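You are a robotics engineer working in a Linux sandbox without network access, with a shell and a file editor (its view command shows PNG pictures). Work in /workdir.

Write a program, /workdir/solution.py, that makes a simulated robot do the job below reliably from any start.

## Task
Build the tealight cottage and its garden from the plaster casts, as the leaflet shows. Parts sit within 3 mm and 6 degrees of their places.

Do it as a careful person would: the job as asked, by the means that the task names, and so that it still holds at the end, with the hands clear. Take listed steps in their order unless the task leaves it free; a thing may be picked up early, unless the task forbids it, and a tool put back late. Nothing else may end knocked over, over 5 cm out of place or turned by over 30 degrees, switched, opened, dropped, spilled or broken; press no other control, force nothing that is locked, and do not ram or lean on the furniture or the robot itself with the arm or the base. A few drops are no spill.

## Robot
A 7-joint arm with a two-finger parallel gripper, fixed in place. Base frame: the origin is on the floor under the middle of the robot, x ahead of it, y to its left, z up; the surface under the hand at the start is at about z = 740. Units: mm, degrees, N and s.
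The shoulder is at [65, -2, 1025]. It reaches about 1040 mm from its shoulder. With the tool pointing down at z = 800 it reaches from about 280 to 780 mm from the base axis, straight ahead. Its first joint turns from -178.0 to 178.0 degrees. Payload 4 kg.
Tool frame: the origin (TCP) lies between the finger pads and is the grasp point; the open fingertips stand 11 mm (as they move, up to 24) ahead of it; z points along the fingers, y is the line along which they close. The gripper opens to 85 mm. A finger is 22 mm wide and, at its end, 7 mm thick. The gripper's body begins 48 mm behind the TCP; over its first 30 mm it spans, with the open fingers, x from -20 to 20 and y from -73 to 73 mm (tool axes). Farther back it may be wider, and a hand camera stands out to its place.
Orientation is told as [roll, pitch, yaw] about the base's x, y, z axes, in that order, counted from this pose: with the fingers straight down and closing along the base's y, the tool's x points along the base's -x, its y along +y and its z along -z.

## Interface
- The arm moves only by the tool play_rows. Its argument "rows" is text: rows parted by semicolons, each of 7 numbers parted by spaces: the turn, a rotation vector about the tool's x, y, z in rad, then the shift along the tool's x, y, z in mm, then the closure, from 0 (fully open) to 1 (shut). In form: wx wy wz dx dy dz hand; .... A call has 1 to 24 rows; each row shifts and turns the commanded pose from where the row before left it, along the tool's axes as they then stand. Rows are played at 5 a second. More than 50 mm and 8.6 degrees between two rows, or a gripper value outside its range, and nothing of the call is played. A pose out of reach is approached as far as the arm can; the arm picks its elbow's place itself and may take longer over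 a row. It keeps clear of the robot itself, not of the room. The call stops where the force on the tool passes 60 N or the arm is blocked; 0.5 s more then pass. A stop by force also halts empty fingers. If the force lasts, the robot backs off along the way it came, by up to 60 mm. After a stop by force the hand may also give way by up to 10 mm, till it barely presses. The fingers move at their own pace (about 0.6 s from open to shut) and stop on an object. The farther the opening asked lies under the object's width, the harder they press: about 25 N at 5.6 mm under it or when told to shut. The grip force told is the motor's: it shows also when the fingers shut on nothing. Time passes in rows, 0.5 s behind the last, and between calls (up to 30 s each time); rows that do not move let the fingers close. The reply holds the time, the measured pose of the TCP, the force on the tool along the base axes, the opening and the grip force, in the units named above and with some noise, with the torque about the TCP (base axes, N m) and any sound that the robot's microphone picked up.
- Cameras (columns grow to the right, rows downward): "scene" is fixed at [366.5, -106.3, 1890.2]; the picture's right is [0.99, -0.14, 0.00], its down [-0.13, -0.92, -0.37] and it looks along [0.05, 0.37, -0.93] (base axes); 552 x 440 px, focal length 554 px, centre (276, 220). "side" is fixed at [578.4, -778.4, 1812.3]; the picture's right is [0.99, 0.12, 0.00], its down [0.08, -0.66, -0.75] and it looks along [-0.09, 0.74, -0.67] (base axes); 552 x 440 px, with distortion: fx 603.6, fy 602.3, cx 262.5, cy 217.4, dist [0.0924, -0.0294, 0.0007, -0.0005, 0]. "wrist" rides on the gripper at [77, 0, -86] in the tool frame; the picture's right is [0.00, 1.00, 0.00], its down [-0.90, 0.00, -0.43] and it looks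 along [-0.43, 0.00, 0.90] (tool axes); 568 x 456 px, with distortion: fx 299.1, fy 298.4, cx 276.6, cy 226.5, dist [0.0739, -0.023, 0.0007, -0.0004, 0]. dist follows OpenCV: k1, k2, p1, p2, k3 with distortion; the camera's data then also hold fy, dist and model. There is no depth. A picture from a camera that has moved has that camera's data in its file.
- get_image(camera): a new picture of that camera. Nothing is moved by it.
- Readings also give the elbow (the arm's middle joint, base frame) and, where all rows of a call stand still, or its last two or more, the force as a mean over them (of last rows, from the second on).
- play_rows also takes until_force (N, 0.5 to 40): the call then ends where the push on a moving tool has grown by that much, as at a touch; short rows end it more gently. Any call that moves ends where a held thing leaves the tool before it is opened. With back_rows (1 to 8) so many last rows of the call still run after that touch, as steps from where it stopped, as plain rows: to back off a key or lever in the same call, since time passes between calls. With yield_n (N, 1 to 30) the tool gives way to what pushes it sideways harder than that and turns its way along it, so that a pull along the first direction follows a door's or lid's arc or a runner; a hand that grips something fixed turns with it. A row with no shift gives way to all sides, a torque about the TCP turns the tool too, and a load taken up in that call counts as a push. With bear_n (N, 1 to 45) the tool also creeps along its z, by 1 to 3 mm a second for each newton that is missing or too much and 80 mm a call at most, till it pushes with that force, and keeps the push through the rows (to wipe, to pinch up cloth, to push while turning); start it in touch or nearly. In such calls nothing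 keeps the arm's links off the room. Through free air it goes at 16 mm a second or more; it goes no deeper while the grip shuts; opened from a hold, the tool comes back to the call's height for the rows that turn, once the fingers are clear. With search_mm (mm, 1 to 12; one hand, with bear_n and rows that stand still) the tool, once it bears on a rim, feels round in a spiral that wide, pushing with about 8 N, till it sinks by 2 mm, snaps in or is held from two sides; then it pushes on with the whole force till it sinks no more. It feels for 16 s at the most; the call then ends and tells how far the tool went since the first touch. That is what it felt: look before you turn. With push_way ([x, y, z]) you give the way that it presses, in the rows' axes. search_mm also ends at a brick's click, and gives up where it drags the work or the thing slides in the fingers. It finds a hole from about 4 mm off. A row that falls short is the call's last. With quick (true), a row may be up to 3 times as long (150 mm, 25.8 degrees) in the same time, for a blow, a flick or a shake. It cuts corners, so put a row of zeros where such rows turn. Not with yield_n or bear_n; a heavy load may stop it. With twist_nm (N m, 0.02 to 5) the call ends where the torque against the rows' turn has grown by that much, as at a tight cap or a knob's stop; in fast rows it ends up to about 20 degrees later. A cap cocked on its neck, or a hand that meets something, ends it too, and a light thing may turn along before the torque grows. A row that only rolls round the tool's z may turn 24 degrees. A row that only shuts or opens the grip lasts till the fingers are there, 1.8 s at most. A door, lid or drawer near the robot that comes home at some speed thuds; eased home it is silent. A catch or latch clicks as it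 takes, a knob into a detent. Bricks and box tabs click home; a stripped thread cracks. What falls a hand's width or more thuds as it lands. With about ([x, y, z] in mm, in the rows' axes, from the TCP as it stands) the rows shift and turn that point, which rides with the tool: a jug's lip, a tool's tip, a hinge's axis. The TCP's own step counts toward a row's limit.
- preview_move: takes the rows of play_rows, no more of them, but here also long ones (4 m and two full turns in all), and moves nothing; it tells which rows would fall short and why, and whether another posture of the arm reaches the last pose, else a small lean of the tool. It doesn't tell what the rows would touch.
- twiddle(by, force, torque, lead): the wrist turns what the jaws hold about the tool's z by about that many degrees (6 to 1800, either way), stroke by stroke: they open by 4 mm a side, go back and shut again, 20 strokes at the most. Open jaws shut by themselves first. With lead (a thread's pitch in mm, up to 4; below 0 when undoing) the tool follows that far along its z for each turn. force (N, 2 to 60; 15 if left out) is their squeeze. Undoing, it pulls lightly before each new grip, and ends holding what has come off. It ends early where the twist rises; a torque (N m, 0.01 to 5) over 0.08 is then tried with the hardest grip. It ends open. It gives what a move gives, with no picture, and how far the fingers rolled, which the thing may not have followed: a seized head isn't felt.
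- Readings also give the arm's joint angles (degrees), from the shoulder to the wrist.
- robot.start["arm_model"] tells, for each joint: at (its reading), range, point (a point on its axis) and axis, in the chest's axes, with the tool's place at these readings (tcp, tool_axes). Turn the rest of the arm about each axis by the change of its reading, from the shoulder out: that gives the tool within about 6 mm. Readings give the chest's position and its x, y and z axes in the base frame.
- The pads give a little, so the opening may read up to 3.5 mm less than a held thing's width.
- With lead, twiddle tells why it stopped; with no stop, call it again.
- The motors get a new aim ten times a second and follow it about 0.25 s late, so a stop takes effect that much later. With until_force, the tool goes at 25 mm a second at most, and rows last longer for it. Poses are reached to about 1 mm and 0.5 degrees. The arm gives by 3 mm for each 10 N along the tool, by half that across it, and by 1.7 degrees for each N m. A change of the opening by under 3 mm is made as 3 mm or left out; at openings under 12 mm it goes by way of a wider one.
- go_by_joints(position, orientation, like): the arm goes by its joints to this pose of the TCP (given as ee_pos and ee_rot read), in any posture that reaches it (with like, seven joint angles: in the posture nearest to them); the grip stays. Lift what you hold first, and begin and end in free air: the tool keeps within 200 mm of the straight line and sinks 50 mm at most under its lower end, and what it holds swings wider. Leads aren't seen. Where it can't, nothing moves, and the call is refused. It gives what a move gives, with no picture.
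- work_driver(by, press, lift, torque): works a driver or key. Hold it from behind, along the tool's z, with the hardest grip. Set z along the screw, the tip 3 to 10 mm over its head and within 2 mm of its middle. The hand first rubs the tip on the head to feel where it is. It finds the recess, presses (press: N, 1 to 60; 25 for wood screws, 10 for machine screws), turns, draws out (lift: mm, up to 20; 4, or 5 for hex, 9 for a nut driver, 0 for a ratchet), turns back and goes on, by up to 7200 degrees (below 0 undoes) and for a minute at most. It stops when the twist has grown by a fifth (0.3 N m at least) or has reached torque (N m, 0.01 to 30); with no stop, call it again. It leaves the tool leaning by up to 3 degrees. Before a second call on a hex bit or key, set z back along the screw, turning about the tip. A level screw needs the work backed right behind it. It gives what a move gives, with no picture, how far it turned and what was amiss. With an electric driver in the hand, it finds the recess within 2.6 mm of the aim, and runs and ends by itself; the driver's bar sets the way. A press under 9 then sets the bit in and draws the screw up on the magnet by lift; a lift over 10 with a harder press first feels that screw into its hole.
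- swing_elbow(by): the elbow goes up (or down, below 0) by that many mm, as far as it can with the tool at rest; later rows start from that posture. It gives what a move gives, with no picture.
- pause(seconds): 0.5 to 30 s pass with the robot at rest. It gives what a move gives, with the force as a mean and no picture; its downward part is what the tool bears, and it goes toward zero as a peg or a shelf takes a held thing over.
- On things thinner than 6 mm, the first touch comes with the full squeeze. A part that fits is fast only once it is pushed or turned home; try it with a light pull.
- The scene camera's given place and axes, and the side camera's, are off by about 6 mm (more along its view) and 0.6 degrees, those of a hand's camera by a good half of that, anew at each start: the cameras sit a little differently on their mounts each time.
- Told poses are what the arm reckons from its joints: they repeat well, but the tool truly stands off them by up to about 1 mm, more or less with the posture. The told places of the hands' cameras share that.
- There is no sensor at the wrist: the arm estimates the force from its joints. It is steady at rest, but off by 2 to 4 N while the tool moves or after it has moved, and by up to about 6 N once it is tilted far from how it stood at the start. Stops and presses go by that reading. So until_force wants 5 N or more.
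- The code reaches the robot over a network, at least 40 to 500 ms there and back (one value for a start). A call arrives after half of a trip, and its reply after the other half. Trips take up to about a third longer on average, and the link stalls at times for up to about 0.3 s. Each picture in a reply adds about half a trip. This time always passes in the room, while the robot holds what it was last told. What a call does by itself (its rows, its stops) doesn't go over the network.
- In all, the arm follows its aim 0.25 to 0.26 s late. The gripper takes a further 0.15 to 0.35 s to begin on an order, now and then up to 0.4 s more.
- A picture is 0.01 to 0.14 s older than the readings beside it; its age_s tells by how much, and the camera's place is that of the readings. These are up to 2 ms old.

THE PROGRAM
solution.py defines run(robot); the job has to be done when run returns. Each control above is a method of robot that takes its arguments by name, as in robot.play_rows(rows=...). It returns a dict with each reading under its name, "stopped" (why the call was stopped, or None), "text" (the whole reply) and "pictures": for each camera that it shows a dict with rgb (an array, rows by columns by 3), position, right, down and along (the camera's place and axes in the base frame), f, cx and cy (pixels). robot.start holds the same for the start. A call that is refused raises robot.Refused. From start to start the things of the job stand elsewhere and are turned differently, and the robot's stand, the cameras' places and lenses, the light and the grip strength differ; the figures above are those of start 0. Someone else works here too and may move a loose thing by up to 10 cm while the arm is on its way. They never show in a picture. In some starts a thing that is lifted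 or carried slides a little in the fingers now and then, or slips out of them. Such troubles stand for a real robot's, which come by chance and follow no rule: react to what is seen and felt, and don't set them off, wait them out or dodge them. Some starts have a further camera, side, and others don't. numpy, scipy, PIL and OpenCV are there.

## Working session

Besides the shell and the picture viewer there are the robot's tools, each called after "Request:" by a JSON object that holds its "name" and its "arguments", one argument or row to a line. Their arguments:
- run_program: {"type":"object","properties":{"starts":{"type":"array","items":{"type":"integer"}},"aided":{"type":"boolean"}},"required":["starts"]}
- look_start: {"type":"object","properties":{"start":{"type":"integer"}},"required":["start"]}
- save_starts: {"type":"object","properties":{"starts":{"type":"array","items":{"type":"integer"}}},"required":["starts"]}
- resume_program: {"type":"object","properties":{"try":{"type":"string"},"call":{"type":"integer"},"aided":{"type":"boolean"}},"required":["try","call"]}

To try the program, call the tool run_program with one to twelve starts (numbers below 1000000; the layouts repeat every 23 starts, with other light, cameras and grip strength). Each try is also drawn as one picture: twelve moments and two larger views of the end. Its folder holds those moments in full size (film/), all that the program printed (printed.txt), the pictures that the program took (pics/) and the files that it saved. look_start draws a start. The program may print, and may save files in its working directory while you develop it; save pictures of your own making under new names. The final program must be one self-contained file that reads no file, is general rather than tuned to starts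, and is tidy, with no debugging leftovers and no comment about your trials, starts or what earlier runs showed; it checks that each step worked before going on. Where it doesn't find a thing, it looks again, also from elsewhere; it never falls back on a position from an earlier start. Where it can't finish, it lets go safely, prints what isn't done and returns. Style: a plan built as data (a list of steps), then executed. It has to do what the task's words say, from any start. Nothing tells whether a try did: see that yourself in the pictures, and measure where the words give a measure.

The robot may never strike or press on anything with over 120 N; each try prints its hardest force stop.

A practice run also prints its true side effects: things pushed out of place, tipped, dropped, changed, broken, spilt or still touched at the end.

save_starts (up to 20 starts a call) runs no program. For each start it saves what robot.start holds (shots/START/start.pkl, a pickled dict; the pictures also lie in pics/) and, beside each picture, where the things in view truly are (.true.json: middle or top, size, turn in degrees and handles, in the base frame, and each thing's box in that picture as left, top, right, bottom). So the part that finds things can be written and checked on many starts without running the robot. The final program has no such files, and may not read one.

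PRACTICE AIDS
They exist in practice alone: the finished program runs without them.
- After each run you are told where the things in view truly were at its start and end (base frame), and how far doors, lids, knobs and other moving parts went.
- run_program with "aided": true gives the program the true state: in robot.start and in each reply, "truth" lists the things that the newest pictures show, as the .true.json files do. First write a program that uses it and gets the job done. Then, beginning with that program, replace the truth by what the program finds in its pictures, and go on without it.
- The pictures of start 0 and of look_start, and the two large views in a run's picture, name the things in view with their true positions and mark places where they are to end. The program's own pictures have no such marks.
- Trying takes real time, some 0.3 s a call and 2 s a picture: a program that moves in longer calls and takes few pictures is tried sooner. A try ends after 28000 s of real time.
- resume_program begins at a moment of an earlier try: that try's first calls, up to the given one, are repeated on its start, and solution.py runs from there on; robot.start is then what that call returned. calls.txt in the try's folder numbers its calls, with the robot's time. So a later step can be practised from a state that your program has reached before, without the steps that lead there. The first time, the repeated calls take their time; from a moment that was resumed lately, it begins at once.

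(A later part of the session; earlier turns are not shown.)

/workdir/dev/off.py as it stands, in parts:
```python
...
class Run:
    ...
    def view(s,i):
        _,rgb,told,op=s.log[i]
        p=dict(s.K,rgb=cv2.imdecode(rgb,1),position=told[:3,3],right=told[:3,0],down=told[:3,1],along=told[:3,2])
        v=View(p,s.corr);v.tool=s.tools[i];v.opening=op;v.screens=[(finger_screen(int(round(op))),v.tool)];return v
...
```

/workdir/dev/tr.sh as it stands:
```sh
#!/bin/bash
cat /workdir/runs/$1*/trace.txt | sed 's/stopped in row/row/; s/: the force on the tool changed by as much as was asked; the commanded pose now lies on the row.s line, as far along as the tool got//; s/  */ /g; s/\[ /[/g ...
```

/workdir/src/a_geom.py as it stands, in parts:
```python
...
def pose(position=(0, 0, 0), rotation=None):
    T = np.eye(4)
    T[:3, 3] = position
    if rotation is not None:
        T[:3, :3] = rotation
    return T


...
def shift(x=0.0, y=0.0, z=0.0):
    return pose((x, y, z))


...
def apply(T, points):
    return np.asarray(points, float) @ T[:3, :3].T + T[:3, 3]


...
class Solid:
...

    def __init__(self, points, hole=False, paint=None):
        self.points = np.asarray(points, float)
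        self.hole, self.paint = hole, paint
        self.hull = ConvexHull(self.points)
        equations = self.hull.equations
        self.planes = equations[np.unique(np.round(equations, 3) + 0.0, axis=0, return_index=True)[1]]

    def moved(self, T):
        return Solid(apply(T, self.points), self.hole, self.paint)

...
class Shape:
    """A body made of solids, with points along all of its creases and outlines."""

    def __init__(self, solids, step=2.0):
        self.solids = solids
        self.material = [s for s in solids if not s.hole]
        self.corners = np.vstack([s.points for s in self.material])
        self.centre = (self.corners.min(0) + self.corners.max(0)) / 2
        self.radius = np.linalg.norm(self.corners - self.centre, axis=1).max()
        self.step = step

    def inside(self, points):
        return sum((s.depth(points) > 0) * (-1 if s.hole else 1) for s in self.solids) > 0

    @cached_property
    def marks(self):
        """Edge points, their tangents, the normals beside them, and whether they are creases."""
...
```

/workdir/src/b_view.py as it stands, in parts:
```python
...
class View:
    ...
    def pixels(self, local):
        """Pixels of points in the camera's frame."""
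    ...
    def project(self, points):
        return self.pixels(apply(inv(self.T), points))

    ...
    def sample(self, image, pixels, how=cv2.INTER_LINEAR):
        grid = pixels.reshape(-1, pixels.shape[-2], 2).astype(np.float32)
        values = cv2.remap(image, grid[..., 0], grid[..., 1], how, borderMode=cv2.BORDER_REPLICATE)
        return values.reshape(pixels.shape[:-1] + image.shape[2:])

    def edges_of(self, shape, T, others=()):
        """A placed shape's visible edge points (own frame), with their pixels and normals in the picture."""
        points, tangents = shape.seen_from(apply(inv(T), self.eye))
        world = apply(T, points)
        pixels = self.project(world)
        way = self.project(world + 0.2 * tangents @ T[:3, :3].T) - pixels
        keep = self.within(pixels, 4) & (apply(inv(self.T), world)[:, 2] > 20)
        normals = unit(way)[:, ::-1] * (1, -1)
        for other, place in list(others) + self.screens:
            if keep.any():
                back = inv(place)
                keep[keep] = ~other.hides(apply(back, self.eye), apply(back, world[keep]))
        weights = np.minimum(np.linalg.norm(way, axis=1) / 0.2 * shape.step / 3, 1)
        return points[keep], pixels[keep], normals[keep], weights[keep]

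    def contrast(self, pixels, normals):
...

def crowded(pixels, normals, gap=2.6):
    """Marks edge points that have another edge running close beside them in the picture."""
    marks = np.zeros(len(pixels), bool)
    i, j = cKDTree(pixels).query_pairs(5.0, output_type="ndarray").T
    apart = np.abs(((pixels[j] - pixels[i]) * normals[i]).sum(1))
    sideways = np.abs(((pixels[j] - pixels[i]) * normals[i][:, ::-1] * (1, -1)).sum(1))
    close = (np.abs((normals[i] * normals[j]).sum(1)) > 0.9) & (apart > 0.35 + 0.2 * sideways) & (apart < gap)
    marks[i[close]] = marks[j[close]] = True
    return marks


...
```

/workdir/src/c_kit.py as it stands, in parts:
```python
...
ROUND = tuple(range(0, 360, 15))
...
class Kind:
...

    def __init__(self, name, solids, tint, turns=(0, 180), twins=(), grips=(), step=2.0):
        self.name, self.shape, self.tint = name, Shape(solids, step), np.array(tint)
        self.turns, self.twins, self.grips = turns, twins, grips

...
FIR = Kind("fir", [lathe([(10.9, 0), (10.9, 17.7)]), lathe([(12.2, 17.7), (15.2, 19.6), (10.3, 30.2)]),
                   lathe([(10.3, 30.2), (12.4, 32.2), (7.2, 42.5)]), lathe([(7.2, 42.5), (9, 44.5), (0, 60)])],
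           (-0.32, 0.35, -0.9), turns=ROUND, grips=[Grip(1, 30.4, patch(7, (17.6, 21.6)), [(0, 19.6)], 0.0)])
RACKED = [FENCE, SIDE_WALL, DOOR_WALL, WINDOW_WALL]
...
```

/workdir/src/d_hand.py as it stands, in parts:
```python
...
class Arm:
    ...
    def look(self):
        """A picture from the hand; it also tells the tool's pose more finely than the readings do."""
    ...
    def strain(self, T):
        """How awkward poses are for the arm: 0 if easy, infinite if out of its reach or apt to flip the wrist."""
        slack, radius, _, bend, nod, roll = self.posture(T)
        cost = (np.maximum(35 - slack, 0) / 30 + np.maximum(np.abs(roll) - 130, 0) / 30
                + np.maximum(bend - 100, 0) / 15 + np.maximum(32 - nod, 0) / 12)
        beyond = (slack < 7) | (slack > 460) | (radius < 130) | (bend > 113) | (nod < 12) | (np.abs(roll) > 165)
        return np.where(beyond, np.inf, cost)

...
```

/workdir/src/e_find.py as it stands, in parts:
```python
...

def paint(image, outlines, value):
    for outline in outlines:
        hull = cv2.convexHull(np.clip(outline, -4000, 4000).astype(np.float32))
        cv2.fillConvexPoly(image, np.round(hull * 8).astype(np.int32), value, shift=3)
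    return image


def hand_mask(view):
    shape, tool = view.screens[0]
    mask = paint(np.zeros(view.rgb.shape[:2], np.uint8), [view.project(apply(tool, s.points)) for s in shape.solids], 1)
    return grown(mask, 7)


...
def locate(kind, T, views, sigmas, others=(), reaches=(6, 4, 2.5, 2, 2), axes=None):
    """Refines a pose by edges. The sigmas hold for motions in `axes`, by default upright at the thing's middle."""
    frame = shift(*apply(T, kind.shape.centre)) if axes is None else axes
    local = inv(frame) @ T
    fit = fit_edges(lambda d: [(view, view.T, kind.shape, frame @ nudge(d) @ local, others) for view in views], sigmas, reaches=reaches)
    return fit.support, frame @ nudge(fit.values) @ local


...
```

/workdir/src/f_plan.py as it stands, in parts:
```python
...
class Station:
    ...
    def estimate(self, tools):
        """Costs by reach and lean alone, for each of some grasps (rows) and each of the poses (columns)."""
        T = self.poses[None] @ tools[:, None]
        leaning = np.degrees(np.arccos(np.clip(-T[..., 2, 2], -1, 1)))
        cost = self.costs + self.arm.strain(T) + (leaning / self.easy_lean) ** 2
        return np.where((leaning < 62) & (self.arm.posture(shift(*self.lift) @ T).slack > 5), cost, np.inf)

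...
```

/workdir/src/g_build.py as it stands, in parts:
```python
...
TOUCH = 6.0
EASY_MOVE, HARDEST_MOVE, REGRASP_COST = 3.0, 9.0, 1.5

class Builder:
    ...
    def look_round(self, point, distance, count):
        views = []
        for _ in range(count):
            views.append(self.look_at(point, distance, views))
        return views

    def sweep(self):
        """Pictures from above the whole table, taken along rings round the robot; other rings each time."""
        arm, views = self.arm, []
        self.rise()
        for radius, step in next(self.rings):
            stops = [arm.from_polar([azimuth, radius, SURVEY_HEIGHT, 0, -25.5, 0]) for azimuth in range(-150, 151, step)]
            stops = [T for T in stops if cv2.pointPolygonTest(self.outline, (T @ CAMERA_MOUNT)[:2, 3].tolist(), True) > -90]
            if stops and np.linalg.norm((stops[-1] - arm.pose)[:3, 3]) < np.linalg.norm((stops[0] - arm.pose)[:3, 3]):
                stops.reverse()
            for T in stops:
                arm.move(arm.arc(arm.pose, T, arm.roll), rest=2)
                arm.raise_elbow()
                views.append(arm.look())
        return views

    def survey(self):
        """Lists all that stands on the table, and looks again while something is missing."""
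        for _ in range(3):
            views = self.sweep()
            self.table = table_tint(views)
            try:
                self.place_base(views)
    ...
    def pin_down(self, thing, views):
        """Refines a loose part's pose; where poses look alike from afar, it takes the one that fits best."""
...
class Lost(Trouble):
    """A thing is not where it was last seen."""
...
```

View /workdir/view/a.png

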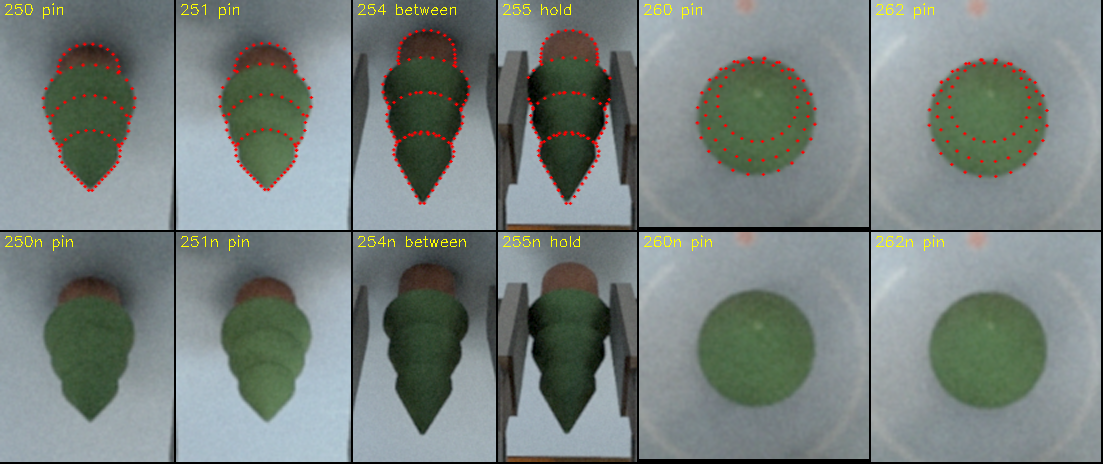

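```bash
cd /workdir; python3 - <<'E'
p='src/a_geom.py';s=open(p).read()
s=s.replace('''    """A body made of solids, with points along all of its creases and outlines."""

    def __init__(self, solids, step=2.0):
        self.solids = solids
''','''    """A body made of solids, with points along all of its creases and outlines.

    Of a `matt` body, little but the outer outline shows in a picture.
    """

    def __init__(self, solids, step=2.0, matt=False):
        self.solids, self.matt = solids, matt
''')
s=s.replace('''    def __init__(self, points, hole=False, paint=None):
        self.points = np.asarray(points, float)
        self.hole, self.paint = hole, paint
''','''    def __init__(self, points, hole=False):
        self.points, self.hole = np.asarray(points, float), hole
''').replace("self.hole, self.paint)","self.hole)")
open(p,'w').write(s)
p='src/b_view.py';s=open(p).read()
s=s.replace('''        return points[keep], pixels[keep], normals[keep], weights[keep]
''','''        if shape.matt and keep.any():
            covered = paint(np.zeros(self.rgb.shape[:2], np.uint8), [self.project(apply(T, s.points)) for s in shape.material], 1)
            weights[self.sample(cv2.erode(covered, np.ones((5, 5))), pixels[None])[0] > 0] *= 0.2
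        return points[keep], pixels[keep], normals[keep], weights[keep]
''')
e=open('src/e_find.py').read()
pa=e[e.index("def paint("):e.index("def hand_mask")]
e=e.replace(pa,"");open('src/e_find.py','w').write(e)
s=s.replace("def crowded(",pa+"def crowded(")
open(p,'w').write(s)
p='src/c_kit.py';s=open(p).read()
s=s.replace("grips=(), step=2.0):\n        self.name, self.shape, self.tint = name, Shape(solids, step),","grips=(), **looks):\n        self.name, self.shape, self.tint = name, Shape(solids, **looks),")
s=s.replace("(-0.32, 0.35, -0.9), turns=ROUND,","(-0.32, 0.35, -0.9), turns=ROUND, matt=True,")
open(p,'w').write(s)
p='src/f_plan.py';s=open(p).read()
s=s.replace('''        cost = self.costs + self.arm.strain(T) + (leaning / self.easy_lean) ** 2
''','''        turning = np.linalg.norm(T[..., :3, :3] - self.arm.pose[:3, :3], axis=(-2, -1))
        cost = self.costs + self.arm.strain(T) + (leaning / self.easy_lean) ** 2 + np.minimum(turning / 2, 0.15)
''')
s=s.replace("Costs by reach and lean alone,","Costs by reach, lean and turn alone,")
open(p,'w').write(s)
p='src/g_build.py';s=open(p).read()
s=s.replace('''            views.append(arm.look())
            self.pin_down(thing, views)
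''','''            views.append(arm.look())
            try:
                self.pin_down(thing, views)
            except Lost:
                views += self.look_round(thing.centre, 240, 2)
                self.pin_down(thing, views)
        else:
            raise Lost(thing)
''')
s=s.replace('''        arm, views = self.arm, []
        for _ in range(4):
            _, move, final''','''        arm, views = self.arm, []
        for _ in range(6):
            _, move, final''')
s=s.replace("EASY_MOVE, HARDEST_MOVE, REGRASP_COST = 3.0, 9.0, 1.5","EASY_MOVE, HARDEST_MOVE, REGRASP_COST = 3.3, 9.3, 1.2")
open(p,'w').write(s)
E
cat > /tmp/a.py <<'E'
exec(open('dev/off.py').read())
R=Run('017_start5')
for k in (250,251,254,255,258,259,260,262,264):
    vi,_,n,T=R.shows[k];print(n,round(locate(FIR,T,[R.view(vi)],[2,2,.2,.1,.1,1],(),(4,2.5,2))[0],2),round(locate(FIR,shift(25,10)@T,[R.view(vi)],[2,2,.2,.1,.1,1],(),(4,2.5,2))[0],2))
E
python3 /tmp/a.py; python3 dev/build.py debug
```

```text
pin 0.83 0.21
pin 0.88 0.25
between 0.78 0.27
hold 0.65 0.3
hold 0.67 0.26
verify 0.76 0.31
pin 0.74 0.33
pin 0.73 0.22
pin 0.74 0.3
```

Request:
{"name": "run_program", "arguments": {
  "starts": [1,3,5,7,8,9,10,11]
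}}

```text
start 1: the program ran to its end; ended at 1015 s after 597 calls; force stops 0; side effects: none; picture: runs/025_start1/film.png
truly, at the start (base frame, mm): garden base middle [417.0, 394.0, 748.0], turned -124.0 degrees; battery tealight middle [297.0, 272.0, 757.0], turned 37.0 degrees; corner post middle [24.0, 613.0, 776.0], turned 125.0 degrees; corner post middle [361.0, 574.0, 776.0], turned -137.0 degrees; corner post middle [279.0, 322.0, 776.0], turned 62.0 degrees; corner post middle [122.0, 636.0, 776.0], turned 146.0 degrees; picket fence middle [180.0, 392.0, 764.0], turned -45.0 degrees; picket fence middle [209.0, 421.0, 764.0], turned -45.0 degrees; side wall middle [237.0, 449.0, 776.0], turned -45.0 degrees; side wall middle [265.0, 477.0, 776.0], turned -45.0 degrees; door wall middle [293.0, 506.0, 776.0], turned -45.0 degrees; window wall middle [322.0, 534.0, 776.0], turned -45.0 degrees; cottage gable middle [116.0, 529.0, 770.0], turned 85.0 degrees; roof slab middle [458.0, 134.0, 754.0], turned 137.0 degrees; chimney pot middle [629.0, 159.0, 752.0], turned 159.0 degrees; potted fir middle [672.0, 33.0, 769.0], turned 102.0 degrees
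truly, at the end (base frame, mm): garden base middle [417.0, 394.0, 748.0], turned -124.0 degrees; battery tealight middle [436.0, 382.0, 767.0], turned 36.0 degrees; corner post middle [435.0, 439.0, 783.0], turned -124.0 degrees; corner post middle [436.0, 324.0, 783.0], turned 56.0 degrees; corner post middle [489.0, 404.0, 783.0], turned 146.0 degrees; corner post middle [382.0, 359.0, 783.0], turned -34.0 degrees; picket fence middle [336.0, 394.0, 764.0], turned 56.0 degrees; picket fence middle [385.0, 468.0, 764.0], turned 57.0 degrees; side wall middle [409.0, 342.0, 784.0], turned -34.0 degrees; side wall middle [462.0, 421.0, 784.0], turned -34.0 degrees; door wall middle [409.0, 399.0, 784.0], turned 57.0 degrees; window wall middle [462.0, 364.0, 784.0], turned 56.0 degrees; cottage gable middle [462.0, 421.0, 842.0], turned -124.0 degrees; roof slab middle [408.0, 400.0, 842.0], turned -124.0 degrees; chimney pot middle [462.0, 422.0, 873.0], turned 172.0 degrees; potted fir middle [346.0, 348.0, 777.0], turned 98.0 degrees
The cottage and its garden are built.
built 20 N 34.7 presses 20

start 3: the program ran to its end; ended at 1069 s after 615 calls; force stops 0; side effects: none; picture: runs/025_start3/film.png
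truly, at the start (base frame, mm): garden base middle [476.0, 466.0, 748.0], turned -44.0 degrees; battery tealight middle [857.0, 176.0, 757.0], turned 168.0 degrees; corner post middle [74.0, 611.0, 776.0], turned -146.0 degrees; corner post middle [344.0, 281.0, 776.0], turned 151.0 degrees; corner post middle [257.0, 378.0, 776.0], turned -31.0 degrees; corner post middle [214.0, 703.0, 776.0], turned 115.0 degrees; picket fence middle [182.0, 455.0, 764.0], turned -48.0 degrees; picket fence middle [212.0, 481.0, 764.0], turned -48.0 degrees; side wall middle [242.0, 508.0, 776.0], turned -48.0 degrees; side wall middle [272.0, 535.0, 776.0], turned -48.0 degrees; door wall middle [302.0, 561.0, 776.0], turned -48.0 degrees; window wall middle [332.0, 588.0, 776.0], turned -48.0 degrees; cottage gable middle [324.0, 743.0, 770.0], turned 87.0 degrees; roof slab middle [639.0, 271.0, 754.0], turned 163.0 degrees; chimney pot middle [444.0, 235.0, 752.0], turned -47.0 degrees; potted fir middle [375.0, 383.0, 769.0], turned 21.0 degrees
truly, at the end (base frame, mm): garden base middle [476.0, 466.0, 748.0], turned -44.0 degrees; battery tealight middle [492.0, 482.0, 767.0], turned 170.0 degrees; corner post middle [549.0, 472.0, 783.0], turned 137.0 degrees; corner post middle [504.0, 426.0, 783.0], turned 46.0 degrees; corner post middle [435.0, 492.0, 783.0], turned -44.0 degrees; corner post middle [479.0, 539.0, 783.0], turned -134.0 degrees; picket fence middle [461.0, 387.0, 764.0], turned -44.0 degrees; picket fence middle [398.0, 448.0, 764.0], turned -44.0 degrees; side wall middle [456.0, 516.0, 784.0], turned -133.0 degrees; side wall middle [526.0, 449.0, 784.0], turned 47.0 degrees; door wall middle [470.0, 459.0, 784.0], turned -44.0 degrees; window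 wall middle [514.0, 505.0, 784.0], turned -44.0 degrees; cottage gable middle [527.0, 449.0, 842.0], turned 136.0 degrees; roof slab middle [469.0, 458.0, 842.0], turned -44.0 degrees; chimney pot middle [526.0, 449.0, 873.0], turned -46.0 degrees; potted fir middle [397.0, 496.0, 777.0], turned -68.0 degrees
right gable: the arm stopped: stopped in row 5: the held thing left the tool; the commanded pose is now the measured one.
The cottage and its garden are built.
built 20 N 16.2 presses 21

start 5: the program ran to its end; ended at 994 s after 601 calls; force stops 0; side effects: none; picture: runs/025_start5/film.png
truly, at the start (base frame, mm): garden base middle [544.0, 471.0, 748.0], turned -36.0 degrees; battery tealight middle [758.0, 384.0, 757.0], turned 90.0 degrees; corner post middle [93.0, 611.0, 776.0], turned -170.0 degrees; corner post middle [297.0, 367.0, 776.0], turned 122.0 degrees; corner post middle [214.0, 571.0, 776.0], turned 39.0 degrees; corner post middle [116.0, 518.0, 776.0], turned -162.0 degrees; picket fence middle [272.0, 455.0, 764.0], turned -36.0 degrees; picket fence middle [295.0, 487.0, 764.0], turned -36.0 degrees; side wall middle [319.0, 520.0, 776.0], turned -36.0 degrees; side wall middle [343.0, 552.0, 776.0], turned -36.0 degrees; door wall middle [366.0, 584.0, 776.0], turned -36.0 degrees; window wall middle [390.0, 617.0, 776.0], turned -36.0 degrees; cottage gable middle [189.0, 659.0, 770.0], turned -34.0 degrees; roof slab middle [592.0, 166.0, 754.0], turned 61.0 degrees; chimney pot middle [676.0, 21.0, 752.0], turned 71.0 degrees; potted fir middle [904.0, 287.0, 769.0], turned -36.0 degrees
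truly, at the end (base frame, mm): garden base middle [544.0, 471.0, 748.0], turned -36.0 degrees; battery tealight middle [558.0, 490.0, 767.0], turned 84.0 degrees; corner post middle [615.0, 487.0, 783.0], turned 143.0 degrees; corner post middle [578.0, 435.0, 783.0], turned 54.0 degrees; corner post middle [500.0, 493.0, 783.0], turned -36.0 degrees; corner post middle [538.0, 544.0, 783.0], turned -126.0 degrees; picket fence middle [540.0, 391.0, 764.0], turned -37.0 degrees; picket fence middle [469.0, 444.0, 764.0], turned -37.0 degrees; side wall middle [519.0, 519.0, 784.0], turned -126.0 degrees; side wall middle [597.0, 462.0, 784.0], turned -126.0 degrees; door wall middle [539.0, 464.0, 784.0], turned -36.0 degrees; window wall middle [577.0, 516.0, 784.0], turned 144.0 degrees; cottage gable middle [520.0, 518.0, 842.0], turned -36.0 degrees; roof slab middle [538.0, 463.0, 842.0], turned -36.0 degrees; chimney pot middle [597.0, 461.0, 873.0], turned 65.0 degrees; potted fir middle [588.0, 398.0, 777.0], turned -87.0 degrees
The cottage and its garden are built.
built 20 N 21.9 presses 20

start 7: the program ran to its end; ended at 1094 s after 649 calls; force stops 0; side effects: none; picture: runs/025_start7/film.png
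truly, at the start (base frame, mm): garden base middle [440.0, 357.0, 748.0], turned 40.0 degrees; battery tealight middle [676.0, 194.0, 757.0], turned -48.0 degrees; corner post middle [298.0, 268.0, 776.0], turned -146.0 degrees; corner post middle [198.0, 693.0, 776.0], turned -54.0 degrees; corner post middle [428.0, 522.0, 776.0], turned 162.0 degrees; corner post middle [401.0, 581.0, 776.0], turned 128.0 degrees; picket fence middle [157.0, 416.0, 764.0], turned -68.0 degrees; picket fence middle [194.0, 431.0, 764.0], turned -68.0 degrees; side wall middle [231.0, 447.0, 776.0], turned -68.0 degrees; side wall middle [268.0, 462.0, 776.0], turned -68.0 degrees; door wall middle [305.0, 477.0, 776.0], turned -68.0 degrees; window wall middle [342.0, 492.0, 776.0], turned -68.0 degrees; cottage gable middle [21.0, 544.0, 770.0], turned 14.0 degrees; roof slab middle [692.0, 6.0, 754.0], turned -37.0 degrees; chimney pot middle [593.0, 329.0, 752.0], turned 19.0 degrees; potted fir middle [545.0, 235.0, 769.0], turned -71.0 degrees
truly, at the end (base frame, mm): garden base middle [440.0, 357.0, 748.0], turned 40.0 degrees; battery tealight middle [425.0, 374.0, 767.0], turned -52.0 degrees; corner post middle [368.0, 367.0, 783.0], turned -49.0 degrees; corner post middle [441.0, 430.0, 783.0], turned -140.0 degrees; corner post middle [409.0, 319.0, 783.0], turned 40.0 degrees; corner post middle [482.0, 381.0, 783.0], turned 130.0 degrees; picket fence middle [516.0, 334.0, 764.0], turned 40.0 degrees; picket fence middle [450.0, 277.0, 764.0], turned 41.0 degrees; side wall middle [462.0, 405.0, 784.0], turned 130.0 degrees; side wall middle [389.0, 343.0, 784.0], turned 130.0 degrees; door wall middle [446.0, 350.0, 784.0], turned -140.0 degrees; window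 wall middle [404.0, 399.0, 784.0], turned -139.0 degrees; cottage gable middle [462.0, 405.0, 842.0], turned -140.0 degrees; roof slab middle [403.0, 400.0, 842.0], turned -140.0 degrees; chimney pot middle [388.0, 343.0, 873.0], turned 15.0 degrees; potted fir middle [402.0, 281.0, 777.0], turned 14.0 degrees
front slab: the fingers did not close on it as expected.
The cottage and its garden are built.
built 20 N 16.5 presses 20

start 8: the program ran to its end; ended at 1096 s after 603 calls; force stops 0; side effects: none; picture: runs/025_start8/film.png
truly, at the start (base frame, mm): garden base middle [502.0, 338.0, 748.0], turned 44.0 degrees; battery tealight middle [544.0, 166.0, 757.0], turned -51.0 degrees; corner post middle [460.0, 621.0, 776.0], turned 1.0 degrees; corner post middle [206.0, 660.0, 776.0], turned 129.0 degrees; corner post middle [121.0, 519.0, 776.0], turned -134.0 degrees; corner post middle [167.0, 503.0, 776.0], turned -147.0 degrees; picket fence middle [266.0, 322.0, 764.0], turned -26.0 degrees; picket fence middle [283.0, 358.0, 764.0], turned -26.0 degrees; side wall middle [300.0, 394.0, 776.0], turned -26.0 degrees; side wall middle [318.0, 430.0, 776.0], turned -26.0 degrees; door wall middle [335.0, 466.0, 776.0], turned -26.0 degrees; window wall middle [352.0, 503.0, 776.0], turned -26.0 degrees; cottage gable middle [225.0, 564.0, 770.0], turned -129.0 degrees; roof slab middle [751.0, -103.0, 754.0], turned -131.0 degrees; chimney pot middle [662.0, -27.0, 752.0], turned 71.0 degrees; potted fir middle [720.0, 132.0, 769.0], turned -104.0 degrees
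truly, at the end (base frame, mm): garden base middle [502.0, 338.0, 748.0], turned 44.0 degrees; battery tealight middle [486.0, 355.0, 767.0], turned -50.0 degrees; corner post middle [429.0, 345.0, 783.0], turned 44.0 degrees; corner post middle [542.0, 365.0, 783.0], turned 134.0 degrees; corner post middle [474.0, 299.0, 783.0], turned 44.0 degrees; corner post middle [498.0, 411.0, 783.0], turned -136.0 degrees; picket fence middle [266.0, 322.0, 764.0], turned -26.0 degrees; picket fence middle [283.0, 358.0, 764.0], turned -26.0 degrees; side wall middle [317.0, 431.0, 776.0], turned 154.0 degrees; side wall middle [352.0, 503.0, 776.0], turned 155.0 degrees; door wall middle [335.0, 466.0, 776.0], turned -26.0 degrees; window wall middle [464.0, 378.0, 784.0], turned 44.0 degrees; cottage gable middle [225.0, 564.0, 770.0], turned -129.0 degrees; roof slab middle [751.0, -103.0, 754.0], turned -131.0 degrees; chimney pot middle [662.0, -27.0, 752.0], turned 71.0 degrees; potted fir middle [720.0, 132.0, 769.0], turned -104.0 degrees
left wall: it does not go in.
left wall: it does not go in.
left wall: it does not go in.
left wall: it does not go in.
Stopping: the left wall could not be set.
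Not done: left wall, right wall.
built 6 N 17.6 presses 22

start 9: the program ran to its end; ended at 1303 s after 711 calls; force stops 0; side effects: none; picture: runs/025_start9/film.png
truly, at the start (base frame, mm): garden base middle [494.0, 355.0, 748.0], turned -49.0 degrees; battery tealight middle [409.0, 238.0, 757.0], turned -141.0 degrees; corner post middle [567.0, 199.0, 776.0], turned -87.0 degrees; corner post middle [452.0, 751.0, 776.0], turned -20.0 degrees; corner post middle [281.0, 599.0, 776.0], turned -136.0 degrees; corner post middle [335.0, 261.0, 776.0], turned 162.0 degrees; picket fence middle [301.0, 463.0, 764.0], turned -55.0 degrees; picket fence middle [334.0, 486.0, 764.0], turned -55.0 degrees; side wall middle [366.0, 509.0, 776.0], turned -55.0 degrees; side wall middle [399.0, 532.0, 776.0], turned -55.0 degrees; door wall middle [432.0, 555.0, 776.0], turned -55.0 degrees; window wall middle [465.0, 578.0, 776.0], turned -55.0 degrees; cottage gable middle [159.0, 622.0, 770.0], turned 88.0 degrees; roof slab middle [680.0, 236.0, 754.0], turned -115.0 degrees; chimney pot middle [711.0, 105.0, 752.0], turned -112.0 degrees; potted fir middle [880.0, 229.0, 769.0], turned 136.0 degrees
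truly, at the end (base frame, mm): garden base middle [494.0, 355.0, 748.0], turned -49.0 degrees; battery tealight middle [511.0, 371.0, 767.0], turned -145.0 degrees; corner post middle [518.0, 313.0, 783.0], turned 41.0 degrees; corner post middle [504.0, 428.0, 783.0], turned -139.0 degrees; corner post middle [455.0, 386.0, 783.0], turned -49.0 degrees; corner post middle [566.0, 355.0, 783.0], turned 131.0 degrees; picket fence middle [473.0, 278.0, 764.0], turned -49.0 degrees; picket fence middle [414.0, 344.0, 764.0], turned -49.0 degrees; side wall middle [479.0, 406.0, 784.0], turned -139.0 degrees; side wall middle [542.0, 335.0, 784.0], turned -139.0 degrees; door wall middle [487.0, 350.0, 784.0], turned -49.0 degrees; window wall middle [535.0, 391.0, 784.0], turned -49.0 degrees; cottage gable middle [480.0, 406.0, 842.0], turned 131.0 degrees; roof slab middle [537.0, 392.0, 842.0], turned 131.0 degrees; chimney pot middle [543.0, 334.0, 873.0], turned -117.0 degrees; potted fir middle [520.0, 275.0, 777.0], turned -81.0 degrees
right fir: the arm stopped: stopped in row 7: the held thing left the tool; the commanded pose is now the measured one.
The cottage and its garden are built.
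built 20 N 32.6 presses 20

start 10: the program ran to its end; ended at 1826 s after 1033 calls; force stops 0; side effects: ct fence0 broken; picture: runs/025_start10/film.png
truly, at the start (base frame, mm): garden base middle [459.0, 218.0, 748.0], turned -134.0 degrees; battery tealight middle [669.0, 166.0, 757.0], turned 0.0 degrees; corner post middle [183.0, 358.0, 776.0], turned 169.0 degrees; corner post middle [290.0, 237.0, 776.0], turned 48.0 degrees; corner post middle [301.0, 141.0, 776.0], turned -141.0 degrees; corner post middle [312.0, 548.0, 776.0], turned 34.0 degrees; picket fence middle [241.0, 298.0, 764.0], turned -46.0 degrees; picket fence middle [269.0, 326.0, 764.0], turned -46.0 degrees; side wall middle [298.0, 354.0, 776.0], turned -46.0 degrees; side wall middle [326.0, 382.0, 776.0], turned -46.0 degrees; door wall middle [355.0, 410.0, 776.0], turned -46.0 degrees; window wall middle [384.0, 438.0, 776.0], turned -46.0 degrees; cottage gable middle [189.0, 604.0, 770.0], turned -21.0 degrees; roof slab middle [509.0, -51.0, 754.0], turned 135.0 degrees; chimney pot middle [739.0, 71.0, 752.0], turned -117.0 degrees; potted fir middle [749.0, 141.0, 769.0], turned -23.0 degrees
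truly, at the end (base frame, mm): garden base middle [459.0, 218.0, 748.0], turned -134.0 degrees; battery tealight middle [476.0, 201.0, 767.0], turned 1.0 degrees; corner post middle [419.0, 190.0, 783.0], turned -44.0 degrees; corner post middle [532.0, 213.0, 783.0], turned 136.0 degrees; corner post middle [465.0, 145.0, 783.0], turned 46.0 degrees; corner post middle [486.0, 258.0, 783.0], turned -136.0 degrees; picket fence middle [389.0, -10430.0, -59984.0], turned 45.0 degrees; picket fence middle [442.0, 296.0, 764.0], turned 46.0 degrees; side wall middle [441.0, 168.0, 784.0], turned -44.0 degrees; side wall middle [509.0, 235.0, 784.0], turned -45.0 degrees; door wall middle [452.0, 224.0, 784.0], turned -134.0 degrees; window wall middle [498.0, 178.0, 784.0], turned -135.0 degrees; cottage gable middle [442.0, 167.0, 842.0], turned 45.0 degrees; roof slab middle [452.0, 225.0, 842.0], turned -135.0 degrees; chimney pot middle [509.0, 236.0, 873.0], turned -115.0 degrees; potted fir middle [749.0, 141.0, 769.0], turned -23.0 degrees
front slab: the slab is not where it was.
right fence: it does not sit in its place.
Looking again: no fence in sight.
Looking again: no fence in sight.
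Looking again: no fence in sight.
right fence: no such part was found.
Looking again: no fence in sight.
Looking again: no fence in sight.
Looking again: no fence in sight.
right fence: no such part was found.
Looking again: no fence in sight.
Looking again: no fence in sight.
Looking again: no fence in sight.
right fence: no such part was found.
Looking again: no fence in sight.
Looking again: no fence in sight.
Looking again: no fence in sight.
Stopping: the right fence could not be set.
Not done: right fence, left fir.
built 17 N 28.6 presses 18

start 11: the program ran to its end; ended at 1079 s after 625 calls; force stops 0; side effects: none; picture: runs/025_start11/film.png
truly, at the start (base frame, mm): garden base middle [427.0, 324.0, 748.0], turned 149.0 degrees; battery tealight middle [747.0, 104.0, 757.0], turned 111.0 degrees; corner post middle [400.0, 597.0, 776.0], turned -130.0 degrees; corner post middle [501.0, 456.0, 776.0], turned 0.0 degrees; corner post middle [259.0, 648.0, 776.0], turned -175.0 degrees; corner post middle [518.0, 551.0, 776.0], turned 61.0 degrees; picket fence middle [204.0, 432.0, 764.0], turned -49.0 degrees; picket fence middle [235.0, 458.0, 764.0], turned -49.0 degrees; side wall middle [265.0, 484.0, 776.0], turned -49.0 degrees; side wall middle [295.0, 510.0, 776.0], turned -49.0 degrees; door wall middle [326.0, 536.0, 776.0], turned -49.0 degrees; window wall middle [356.0, 562.0, 776.0], turned -49.0 degrees; cottage gable middle [106.0, 695.0, 770.0], turned -173.0 degrees; roof slab middle [517.0, 111.0, 754.0], turned -69.0 degrees; chimney pot middle [637.0, -6.0, 752.0], turned 110.0 degrees; potted fir middle [676.0, 330.0, 769.0], turned -35.0 degrees
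truly, at the end (base frame, mm): garden base middle [427.0, 324.0, 748.0], turned 149.0 degrees; battery tealight middle [415.0, 304.0, 767.0], turned 122.0 degrees; corner post middle [390.0, 357.0, 783.0], turned -121.0 degrees; corner post middle [357.0, 301.0, 783.0], turned -31.0 degrees; corner post middle [473.0, 308.0, 783.0], turned 149.0 degrees; corner post middle [440.0, 252.0, 783.0], turned 61.0 degrees; picket fence middle [423.0, 405.0, 764.0], turned -31.0 degrees; picket fence middle [499.0, 359.0, 764.0], turned -30.0 degrees; side wall middle [374.0, 329.0, 784.0], turned 59.0 degrees; side wall middle [456.0, 280.0, 784.0], turned -121.0 degrees; door wall middle [431.0, 332.0, 784.0], turned -31.0 degrees; window wall middle [399.0, 277.0, 784.0], turned -31.0 degrees; cottage gable middle [456.0, 280.0, 842.0], turned 149.0 degrees; roof slab middle [398.0, 276.0, 842.0], turned -31.0 degrees; chimney pot middle [374.0, 329.0, 873.0], turned 109.0 degrees; potted fir middle [511.0, 313.0, 777.0], turned 54.0 degrees
tealight: the tealight is not where it was.
The cottage and its garden are built.
built 20 N 16.6 presses 20
```

```bash
cd /workdir; dev/tr.sh 025_start10 | awk '/^STEP left fence/{f=1} f' | grep -vE "^(slot|elbow|base)" | cut -c1-150 | head -34; for r in 1 3 5 7 8 9 10 11; do echo -n "$r: "; dev/tr.sh 025_start$r/ | grep ^opening | awk '{printf "%s/%d ",$2,$3}'; echo; done
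```

```text
STEP left fence @521
[235/175] pin fence [0.79] [-0.5 -0.2 0. 0. 0. -0.1]
grasp True 1.3 55 lean 10 10 tips 0 0
[236/176] between 0.64 [-0.42 0. -0. 0. -0. 0.04] [-0.42 -0.97 -0.15 0.33 0.11 -0.03]
opening 56.1 35.9 [3. 0.1 2.1]
[237/177] hold 0.7 [-0.32 -0.05 -0.05 -0.03 -0.09 0.02] 0.38 0.38 [-0. -0. -0.2]
[238/178] hold 0.72 [-0.22 -0.08 -0.02 -0.05 -0.08 0.06] 0.35 0.35 [-0. 0. -0.2]
miss [-0.19 -0.44 14.47] [-0.29 -0.1 -0.15] stray 0.52
[239/179] hold 0.79 [-0.18 -0.06 0.02 -0.05 -0.11 0.07] 0.35 0.35 [-0. 0. -0.2]
miss [-0.08 -0.16 0.54] [1.21 0.73 -0.11] stray 0.20
pressed None [1.4 0.1 2.9] [-0.57 0.27 0.63] depth 7.8
[240/180] verify left fence 0.82 [-0.47 0.13 -0.11 0.4 0. 0.02]
STEP right fence @544
[241/181] pin fence [0.76] [-0.4 -0.1 -0. 0. -0. -0.1]
grasp True 1.6 55 lean 10 10 tips 0 0
[242/182] between 0.66 [0.05 -0.16 0.03 0. -0. -0.] [-0.42 0.19 -0.02 0.43 -0.18 -0.12]
opening 56.1 36.0 [0.6 0.2 2.5]
[243/183] hold 0.76 [-0.36 -0.08 -0.06 -0.07 -0.08 0.04] 0.38 0.38 [-0. -0. -0.5]
[244/184] hold 0.71 [-0.44 -0.07 -0.1 0.04 -0.08 -0.05] 0.38 0.38 [-0.1 0. -0.5]
miss [-0.39 -0.8 14.86] [-0.01 -0.04 0.] stray 0.88
[245/185] hold 0.72 [-0.36 -0.09 -0.08 -0.06 -0.08 0.01] 0.31 0.31 [-0.1 -0. -0.5]
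miss [-0.02 -0.18 0.06] [-0.45 -0.31 0.12] stray 0.19
SOUND @559 heard: crash
STOP @559 row 6: the held thing left the tool; the commanded pose is now the measured one
pressed row 6: the held thing left the tool; the commanded pose is now the measured one [1.1 -0.3 2.3] [0.61 0.37 0.46] depth 7.8
[246/186] verify right fence 0.25 [-0.49 -0.15 0.08 0.27 0.38 -0.29]
TROUBLE it does not sit in its place T1 @563
stock 4 [('fir', 747.0, 141.0, 0), ('fir', 735.0, -45.0, 0)]
stock 4 [('fir', 749.0, 141.0, 0), ('fir', 735.0, -45.0, 0)]
stock 5 [('fir', 736.0, -44.0, 0), ('fir', 748.0, 142.0, 0)]
TROUBLE no such part was found T2 @678
stock 4 [('fir', 747.0, 142.0, 0), ('fir', 735.0, -46.0, 0)]
stock 5 [('fir', 735.0, -46.0, 0), ('fir', 747.0, 142.0, 0)]
stock 5 [('fir', 734.0, -45.0, 0), ('fir', 748.0, 141.0, 0)]
1: 
3: 
5: 
7: 
8: 
9: 
10: 
11: cat: '/workdir/runs/025_start1/*/trace.txt': No such file or directory
cat: '/workdir/runs/025_start3/*/trace.txt': No such file or directory
cat: '/workdir/runs/025_start5/*/trace.txt': No such file or directory
cat: '/workdir/runs/025_start7/*/trace.txt': No such file or directory
cat: '/workdir/runs/025_start8/*/trace.txt': No such file or directory
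cat: '/workdir/runs/025_start9/*/trace.txt': No such file or directory
cat: '/workdir/runs/025_start10/*/trace.txt': No such file or directory
cat: '/workdir/runs/025_start11/*/trace.txt': No such file or directory
```

```bash
cd /workdir; dev/tr.sh 025_start8 | grep verify | cut -c1-120;  dev/tr.sh 025_start8 | awk '/^STEP left wall/{f=1} f' | grep -vE "^(slot|elbow|base)" | cut -c1-150 | head -42
```

```text
[5/23] verify tealight 0.83 [0.32 -0.22 -0.41 -0.08 -0.28 0.03]
[16/34] verify front left post 0.82 [0.06 -0.55 -0.42 -0.44 0.05 -0.29]
[26/44] verify front right post 0.93 [-0.19 0.35 -0.31 0.23 0.16 -0.08]
[35/53] verify back right post 0.92 [-0.21 -0.02 -0.21 -0. 0.37 -0.59]
[41/59] verify back left post 0.8 [0.02 0.28 -0.18 0.23 -0.03 -0.14]
[51/65] verify window wall 0.98 [0.26 -0.06 -0.01 0.04 0.04 -0.18]
STEP left wall @204
[52/66] pin side wall [0.98] [-0.1 -0.1 0. -0. -0. 0.]
grasp True 0.2 6.85 lean 0 0 tips 0 0
[53/67] between 0.95 [0.15 -0.23 0.02 -0.01 0.01 0.05] [0.24 0.32 -0.54 -0.09 -0.38 -0.03]
opening 6.8 21.9 [0.5 2.5 -1.1]
[54/68] hold 1.0 [0.01 0.27 -0.01 0.07 -0.02 0.05] 0.67 0.67 [-0. 0. 0.3]
[55/69] hold 0.9 [-0.06 0.32 -0.01 -0.06 0.02 0.11] 0.62 0.62 [-0. -0. -0.2]
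[56/69] guide front left post 1.0 [0.19 -0. -0.]
[57/69] guide back left post 0.85 [0.07 0.08 -0.]
miss [-0.51 0.95 14.13] [0.17 -0.06 0.39] stray 1.09
[58/70] hold 0.89 [-0.07 0.32 -0.01 -0.04 0.01 0.12] 0.72 0.72 [-0. 0. -0.3]
[59/70] guide front left post 0.95 [0.07 0.02 -0.]
[60/70] guide back left post 0.84 [0.06 0.15 -0.]
miss [-0.25 -0.15 0.24] [-0.24 0.17 -0.22] stray 0.36
[61/71] hold 0.91 [-0.07 0.33 -0. -0.04 0.01 0.13] 0.72 0.72 [-0. -0. -0.2]
[62/71] guide front left post 0.7 [0.1 0.01 -0.]
[63/71] guide back left post 0.85 [0.07 0.13 -0.]
miss [-0.15 0.11 0.23] [0.2 -0.08 -0.2] stray 0.21
pressed row 7 [-0.8 0.9 -0.1] [0.91 0.06 56.23] depth 56
[64/72] hold 0.91 [-0.07 0.31 -0.01 -0.02 0.01 0.11] 0.65 0.65 [-0. 0. -0.2]
[65/72] guide front left post 1.0 [0.14 -0. -0.]
[66/72] guide back left post 0.81 [0.08 0.22 -0.]
miss [-0.84 0.25 1.43] [0.2 -0.09 -0.19] stray 0.86
[67/73] hold 0.9 [-0.07 0.3 -0.01 -0.04 0.01 0.1] 0.67 0.67 [0. 0. -0.2]
[68/73] guide front left post 0.95 [0.17 -0. -0.]
[69/73] guide back left post 0.83 [0.11 0.17 -0.]
miss [0.62 -0.1 0.83] [0.39 0.33 -0.21] stray 0.71
[70/74] hold 0.9 [-0.08 0.31 -0.01 -0.05 0.01 0.12] 0.69 0.69 [0. 0. -0.2]
[71/74] guide front left post 0.99 [0.08 0.02 -0.]
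[72/74] guide back left post 0.85 [0.13 0.16 -0.]
miss [-0.04 -0.09 -0.39] [0.13 -0.1 -0.27] stray 0.16
pressed row 6 [-0.2 2.3 -0.5] [0.7 -0.19 56.11] depth 56
[73/75] hold 0.89 [-0.07 0.32 -0.01 -0.06 0.01 0.12] 0.62 0.62 [0. -0. -0.2]
[74/75] guide front left post 0.99 [0.06 0.01 -0.]
[75/75] guide back left post 0.84 [0.11 0.18 -0.]
miss [0.02 -0.18 1.82] [0.1 -0.1 -0.28] stray 0.22
[76/76] hold 0.9 [-0.08 0.33 -0.01 -0.05 0.01 0.13] 0.71 0.71 [-0. 0. -0.2]
[77/76] guide front left post 0.56 [0.08 0.01 -0.]
[78/76] guide back left post 0.82 [0.15 0.15 -0.]
miss [-0.06 -0.22 -0.35] [0.13 -0.07 0.19] stray 0.23
pressed row 6 [-0.6 0.9 -0.4] [0.34 -0.43 56.25] depth 56
[79/77] hold 0.86 [-0.08 0.33 -0.01 -0.06 0.01 0.12] 0.63 0.63 [0. 0. -0.3]
```

```bash
cd /workdir; sed -i 's#runs/$1\*/trace.txt#runs/$1/trace.txt#' dev/tr.sh; for r in 1 3 5 7 8 9 10 11; do echo -n "$r: "; dev/tr.sh 025_start$r | grep ^opening | awk '{printf "%d/%d ",$2,$3}'; echo; done; dev/tr.sh 025_start8 | awk '/^STEP back left post/{f=1} f' | grep -vE "^(slot|elbow|base|miss)" | cut -c1-150 | head -9; for d in runs/017* runs/025*; do dev/tr.sh $(basename $d) | grep -B2 "^grasp" | grep "pin post" | sed 's/.*post \[//; s/\].*//' | awk '{m=0;s=0;for(i=1;i<=4;i++){if($i>m){s=m;m=$i}else if($i>s)s=$i}; printf "%.2f-%.2f ",m,s}'; echo; done; python3 dev/sh.py 025_start8 6 230 36 37 38 39 41 36n 37n 38n 39n 41n
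```

```text
1: 37/18 18/20 18/19 18/20 18/20 6/21 6/35 6/35 6/35 18/19 18/20 16/20 22/19 22/20 17/19 17/19 55/41 55/41 29/18 29/41 
3: 37/21 18/22 18/21 18/21 18/22 6/21 7/21 6/22 6/21 18/21 18/21 18/21 16/21 22/22 22/21 18/22 17/22 56/21 56/22 29/21 30/21 
5: 37/30 18/30 18/31 18/31 18/30 6/30 6/30 7/31 6/31 18/30 18/30 16/30 22/31 22/30 17/30 17/31 56/30 56/30 29/30 29/30 29/31 
7: 37/20 18/20 18/19 18/20 18/19 6/19 7/19 6/19 6/19 18/19 18/20 16/19 22/20 16/19 46/19 22/20 17/20 17/19 56/19 56/19 29/19 29/19 
8: 37/21 18/21 18/21 18/21 18/21 6/21 6/21 6/21 6/21 6/21 
9: 37/17 18/19 18/18 18/18 18/19 6/19 6/33 6/33 6/17 18/18 18/17 16/17 22/17 22/18 22/17 22/18 18/16 17/18 56/18 56/18 30/17 29/17 29/18 
10: 38/36 18/35 18/35 18/35 18/35 6/36 6/36 6/35 6/35 18/36 18/36 15/35 22/36 22/35 17/35 17/36 56/35 56/36 
11: 38/21 17/21 17/21 17/21 17/21 6/20 6/20 6/20 7/20 17/20 17/20 16/20 22/21 22/21 17/20 17/20 55/21 55/21 29/21 29/20 
STEP back left post @162
[36/54] pin post [0.73 0.71 0.84 0.82] [0.5 0.9 -0. -0. -0. -179.1]
grasp True 0.4 17.8 lean 10 10 tips 0 0
[37/55] between 0.75 [0.1 0.14 -0. -0. -0.01 0.03] [-0.35 -0.23 -0.31 -0.14 -0.02 -0.15]
opening 18.1 21.7 [-2.2 0.1 -0.8]
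[38/56] hold 0.61 [-0.05 0.24 0. 0.01 -0.04 0.03] 0.40 0.40 [0. 0. 0.]
[39/57] hold 0.61 [0.01 0.23 0.02 -0. -0.04 0.02] 0.41 0.41 [-0. -0. 0.2]
[40/58] hold 0.57 [0.06 0.27 0.02 -0.05 -0.01 0.03] 0.40 0.40 [-0. 0. 0.2]
pressed None [-1.7 0.7 -0.1] [0.47 -0.01 -0.02] depth 8.8
0.95-0.90 0.88-0.84 0.87-0.83 0.90-0.85 0.89-0.84 
0.87-0.79 0.85-0.78 0.91-0.75 0.90-0.72 0.87-0.71 0.86-0.67 0.92-0.80 
0.79-0.71 0.80-0.71 0.87-0.78 0.78-0.71 0.79-0.73 0.80-0.76 
0.86-0.80 0.93-0.85 0.89-0.81 0.88-0.76 0.84-0.76 
0.85-0.78 0.85-0.79 0.88-0.75 0.87-0.75 0.86-0.78 0.85-0.77 
0.83-0.71 0.79-0.78 0.90-0.79 0.92-0.83 
0.87-0.75 0.59-0.57 0.83-0.75 0.93-0.85 0.92-0.81 
0.83-0.74 0.83-0.75 0.90-0.85 0.81-0.70 0.84-0.76 0.87-0.83 
0.95-0.87 0.88-0.78 0.93-0.86 0.87-0.80 
0.79-0.71 0.83-0.74 0.84-0.69 0.87-0.78 0.72-0.67 0.79-0.70 
0.89-0.82 0.80-0.72 0.91-0.82 0.84-0.74 0.83-0.78 
0.85-0.81 0.79-0.69 0.82-0.76 0.94-0.86 0.82-0.67 
0.85-0.63 0.89-0.82 0.73-0.64 0.84-0.82 
0.84-0.77 0.85-0.81 0.87-0.82 0.89-0.83 0.85-0.76 
```

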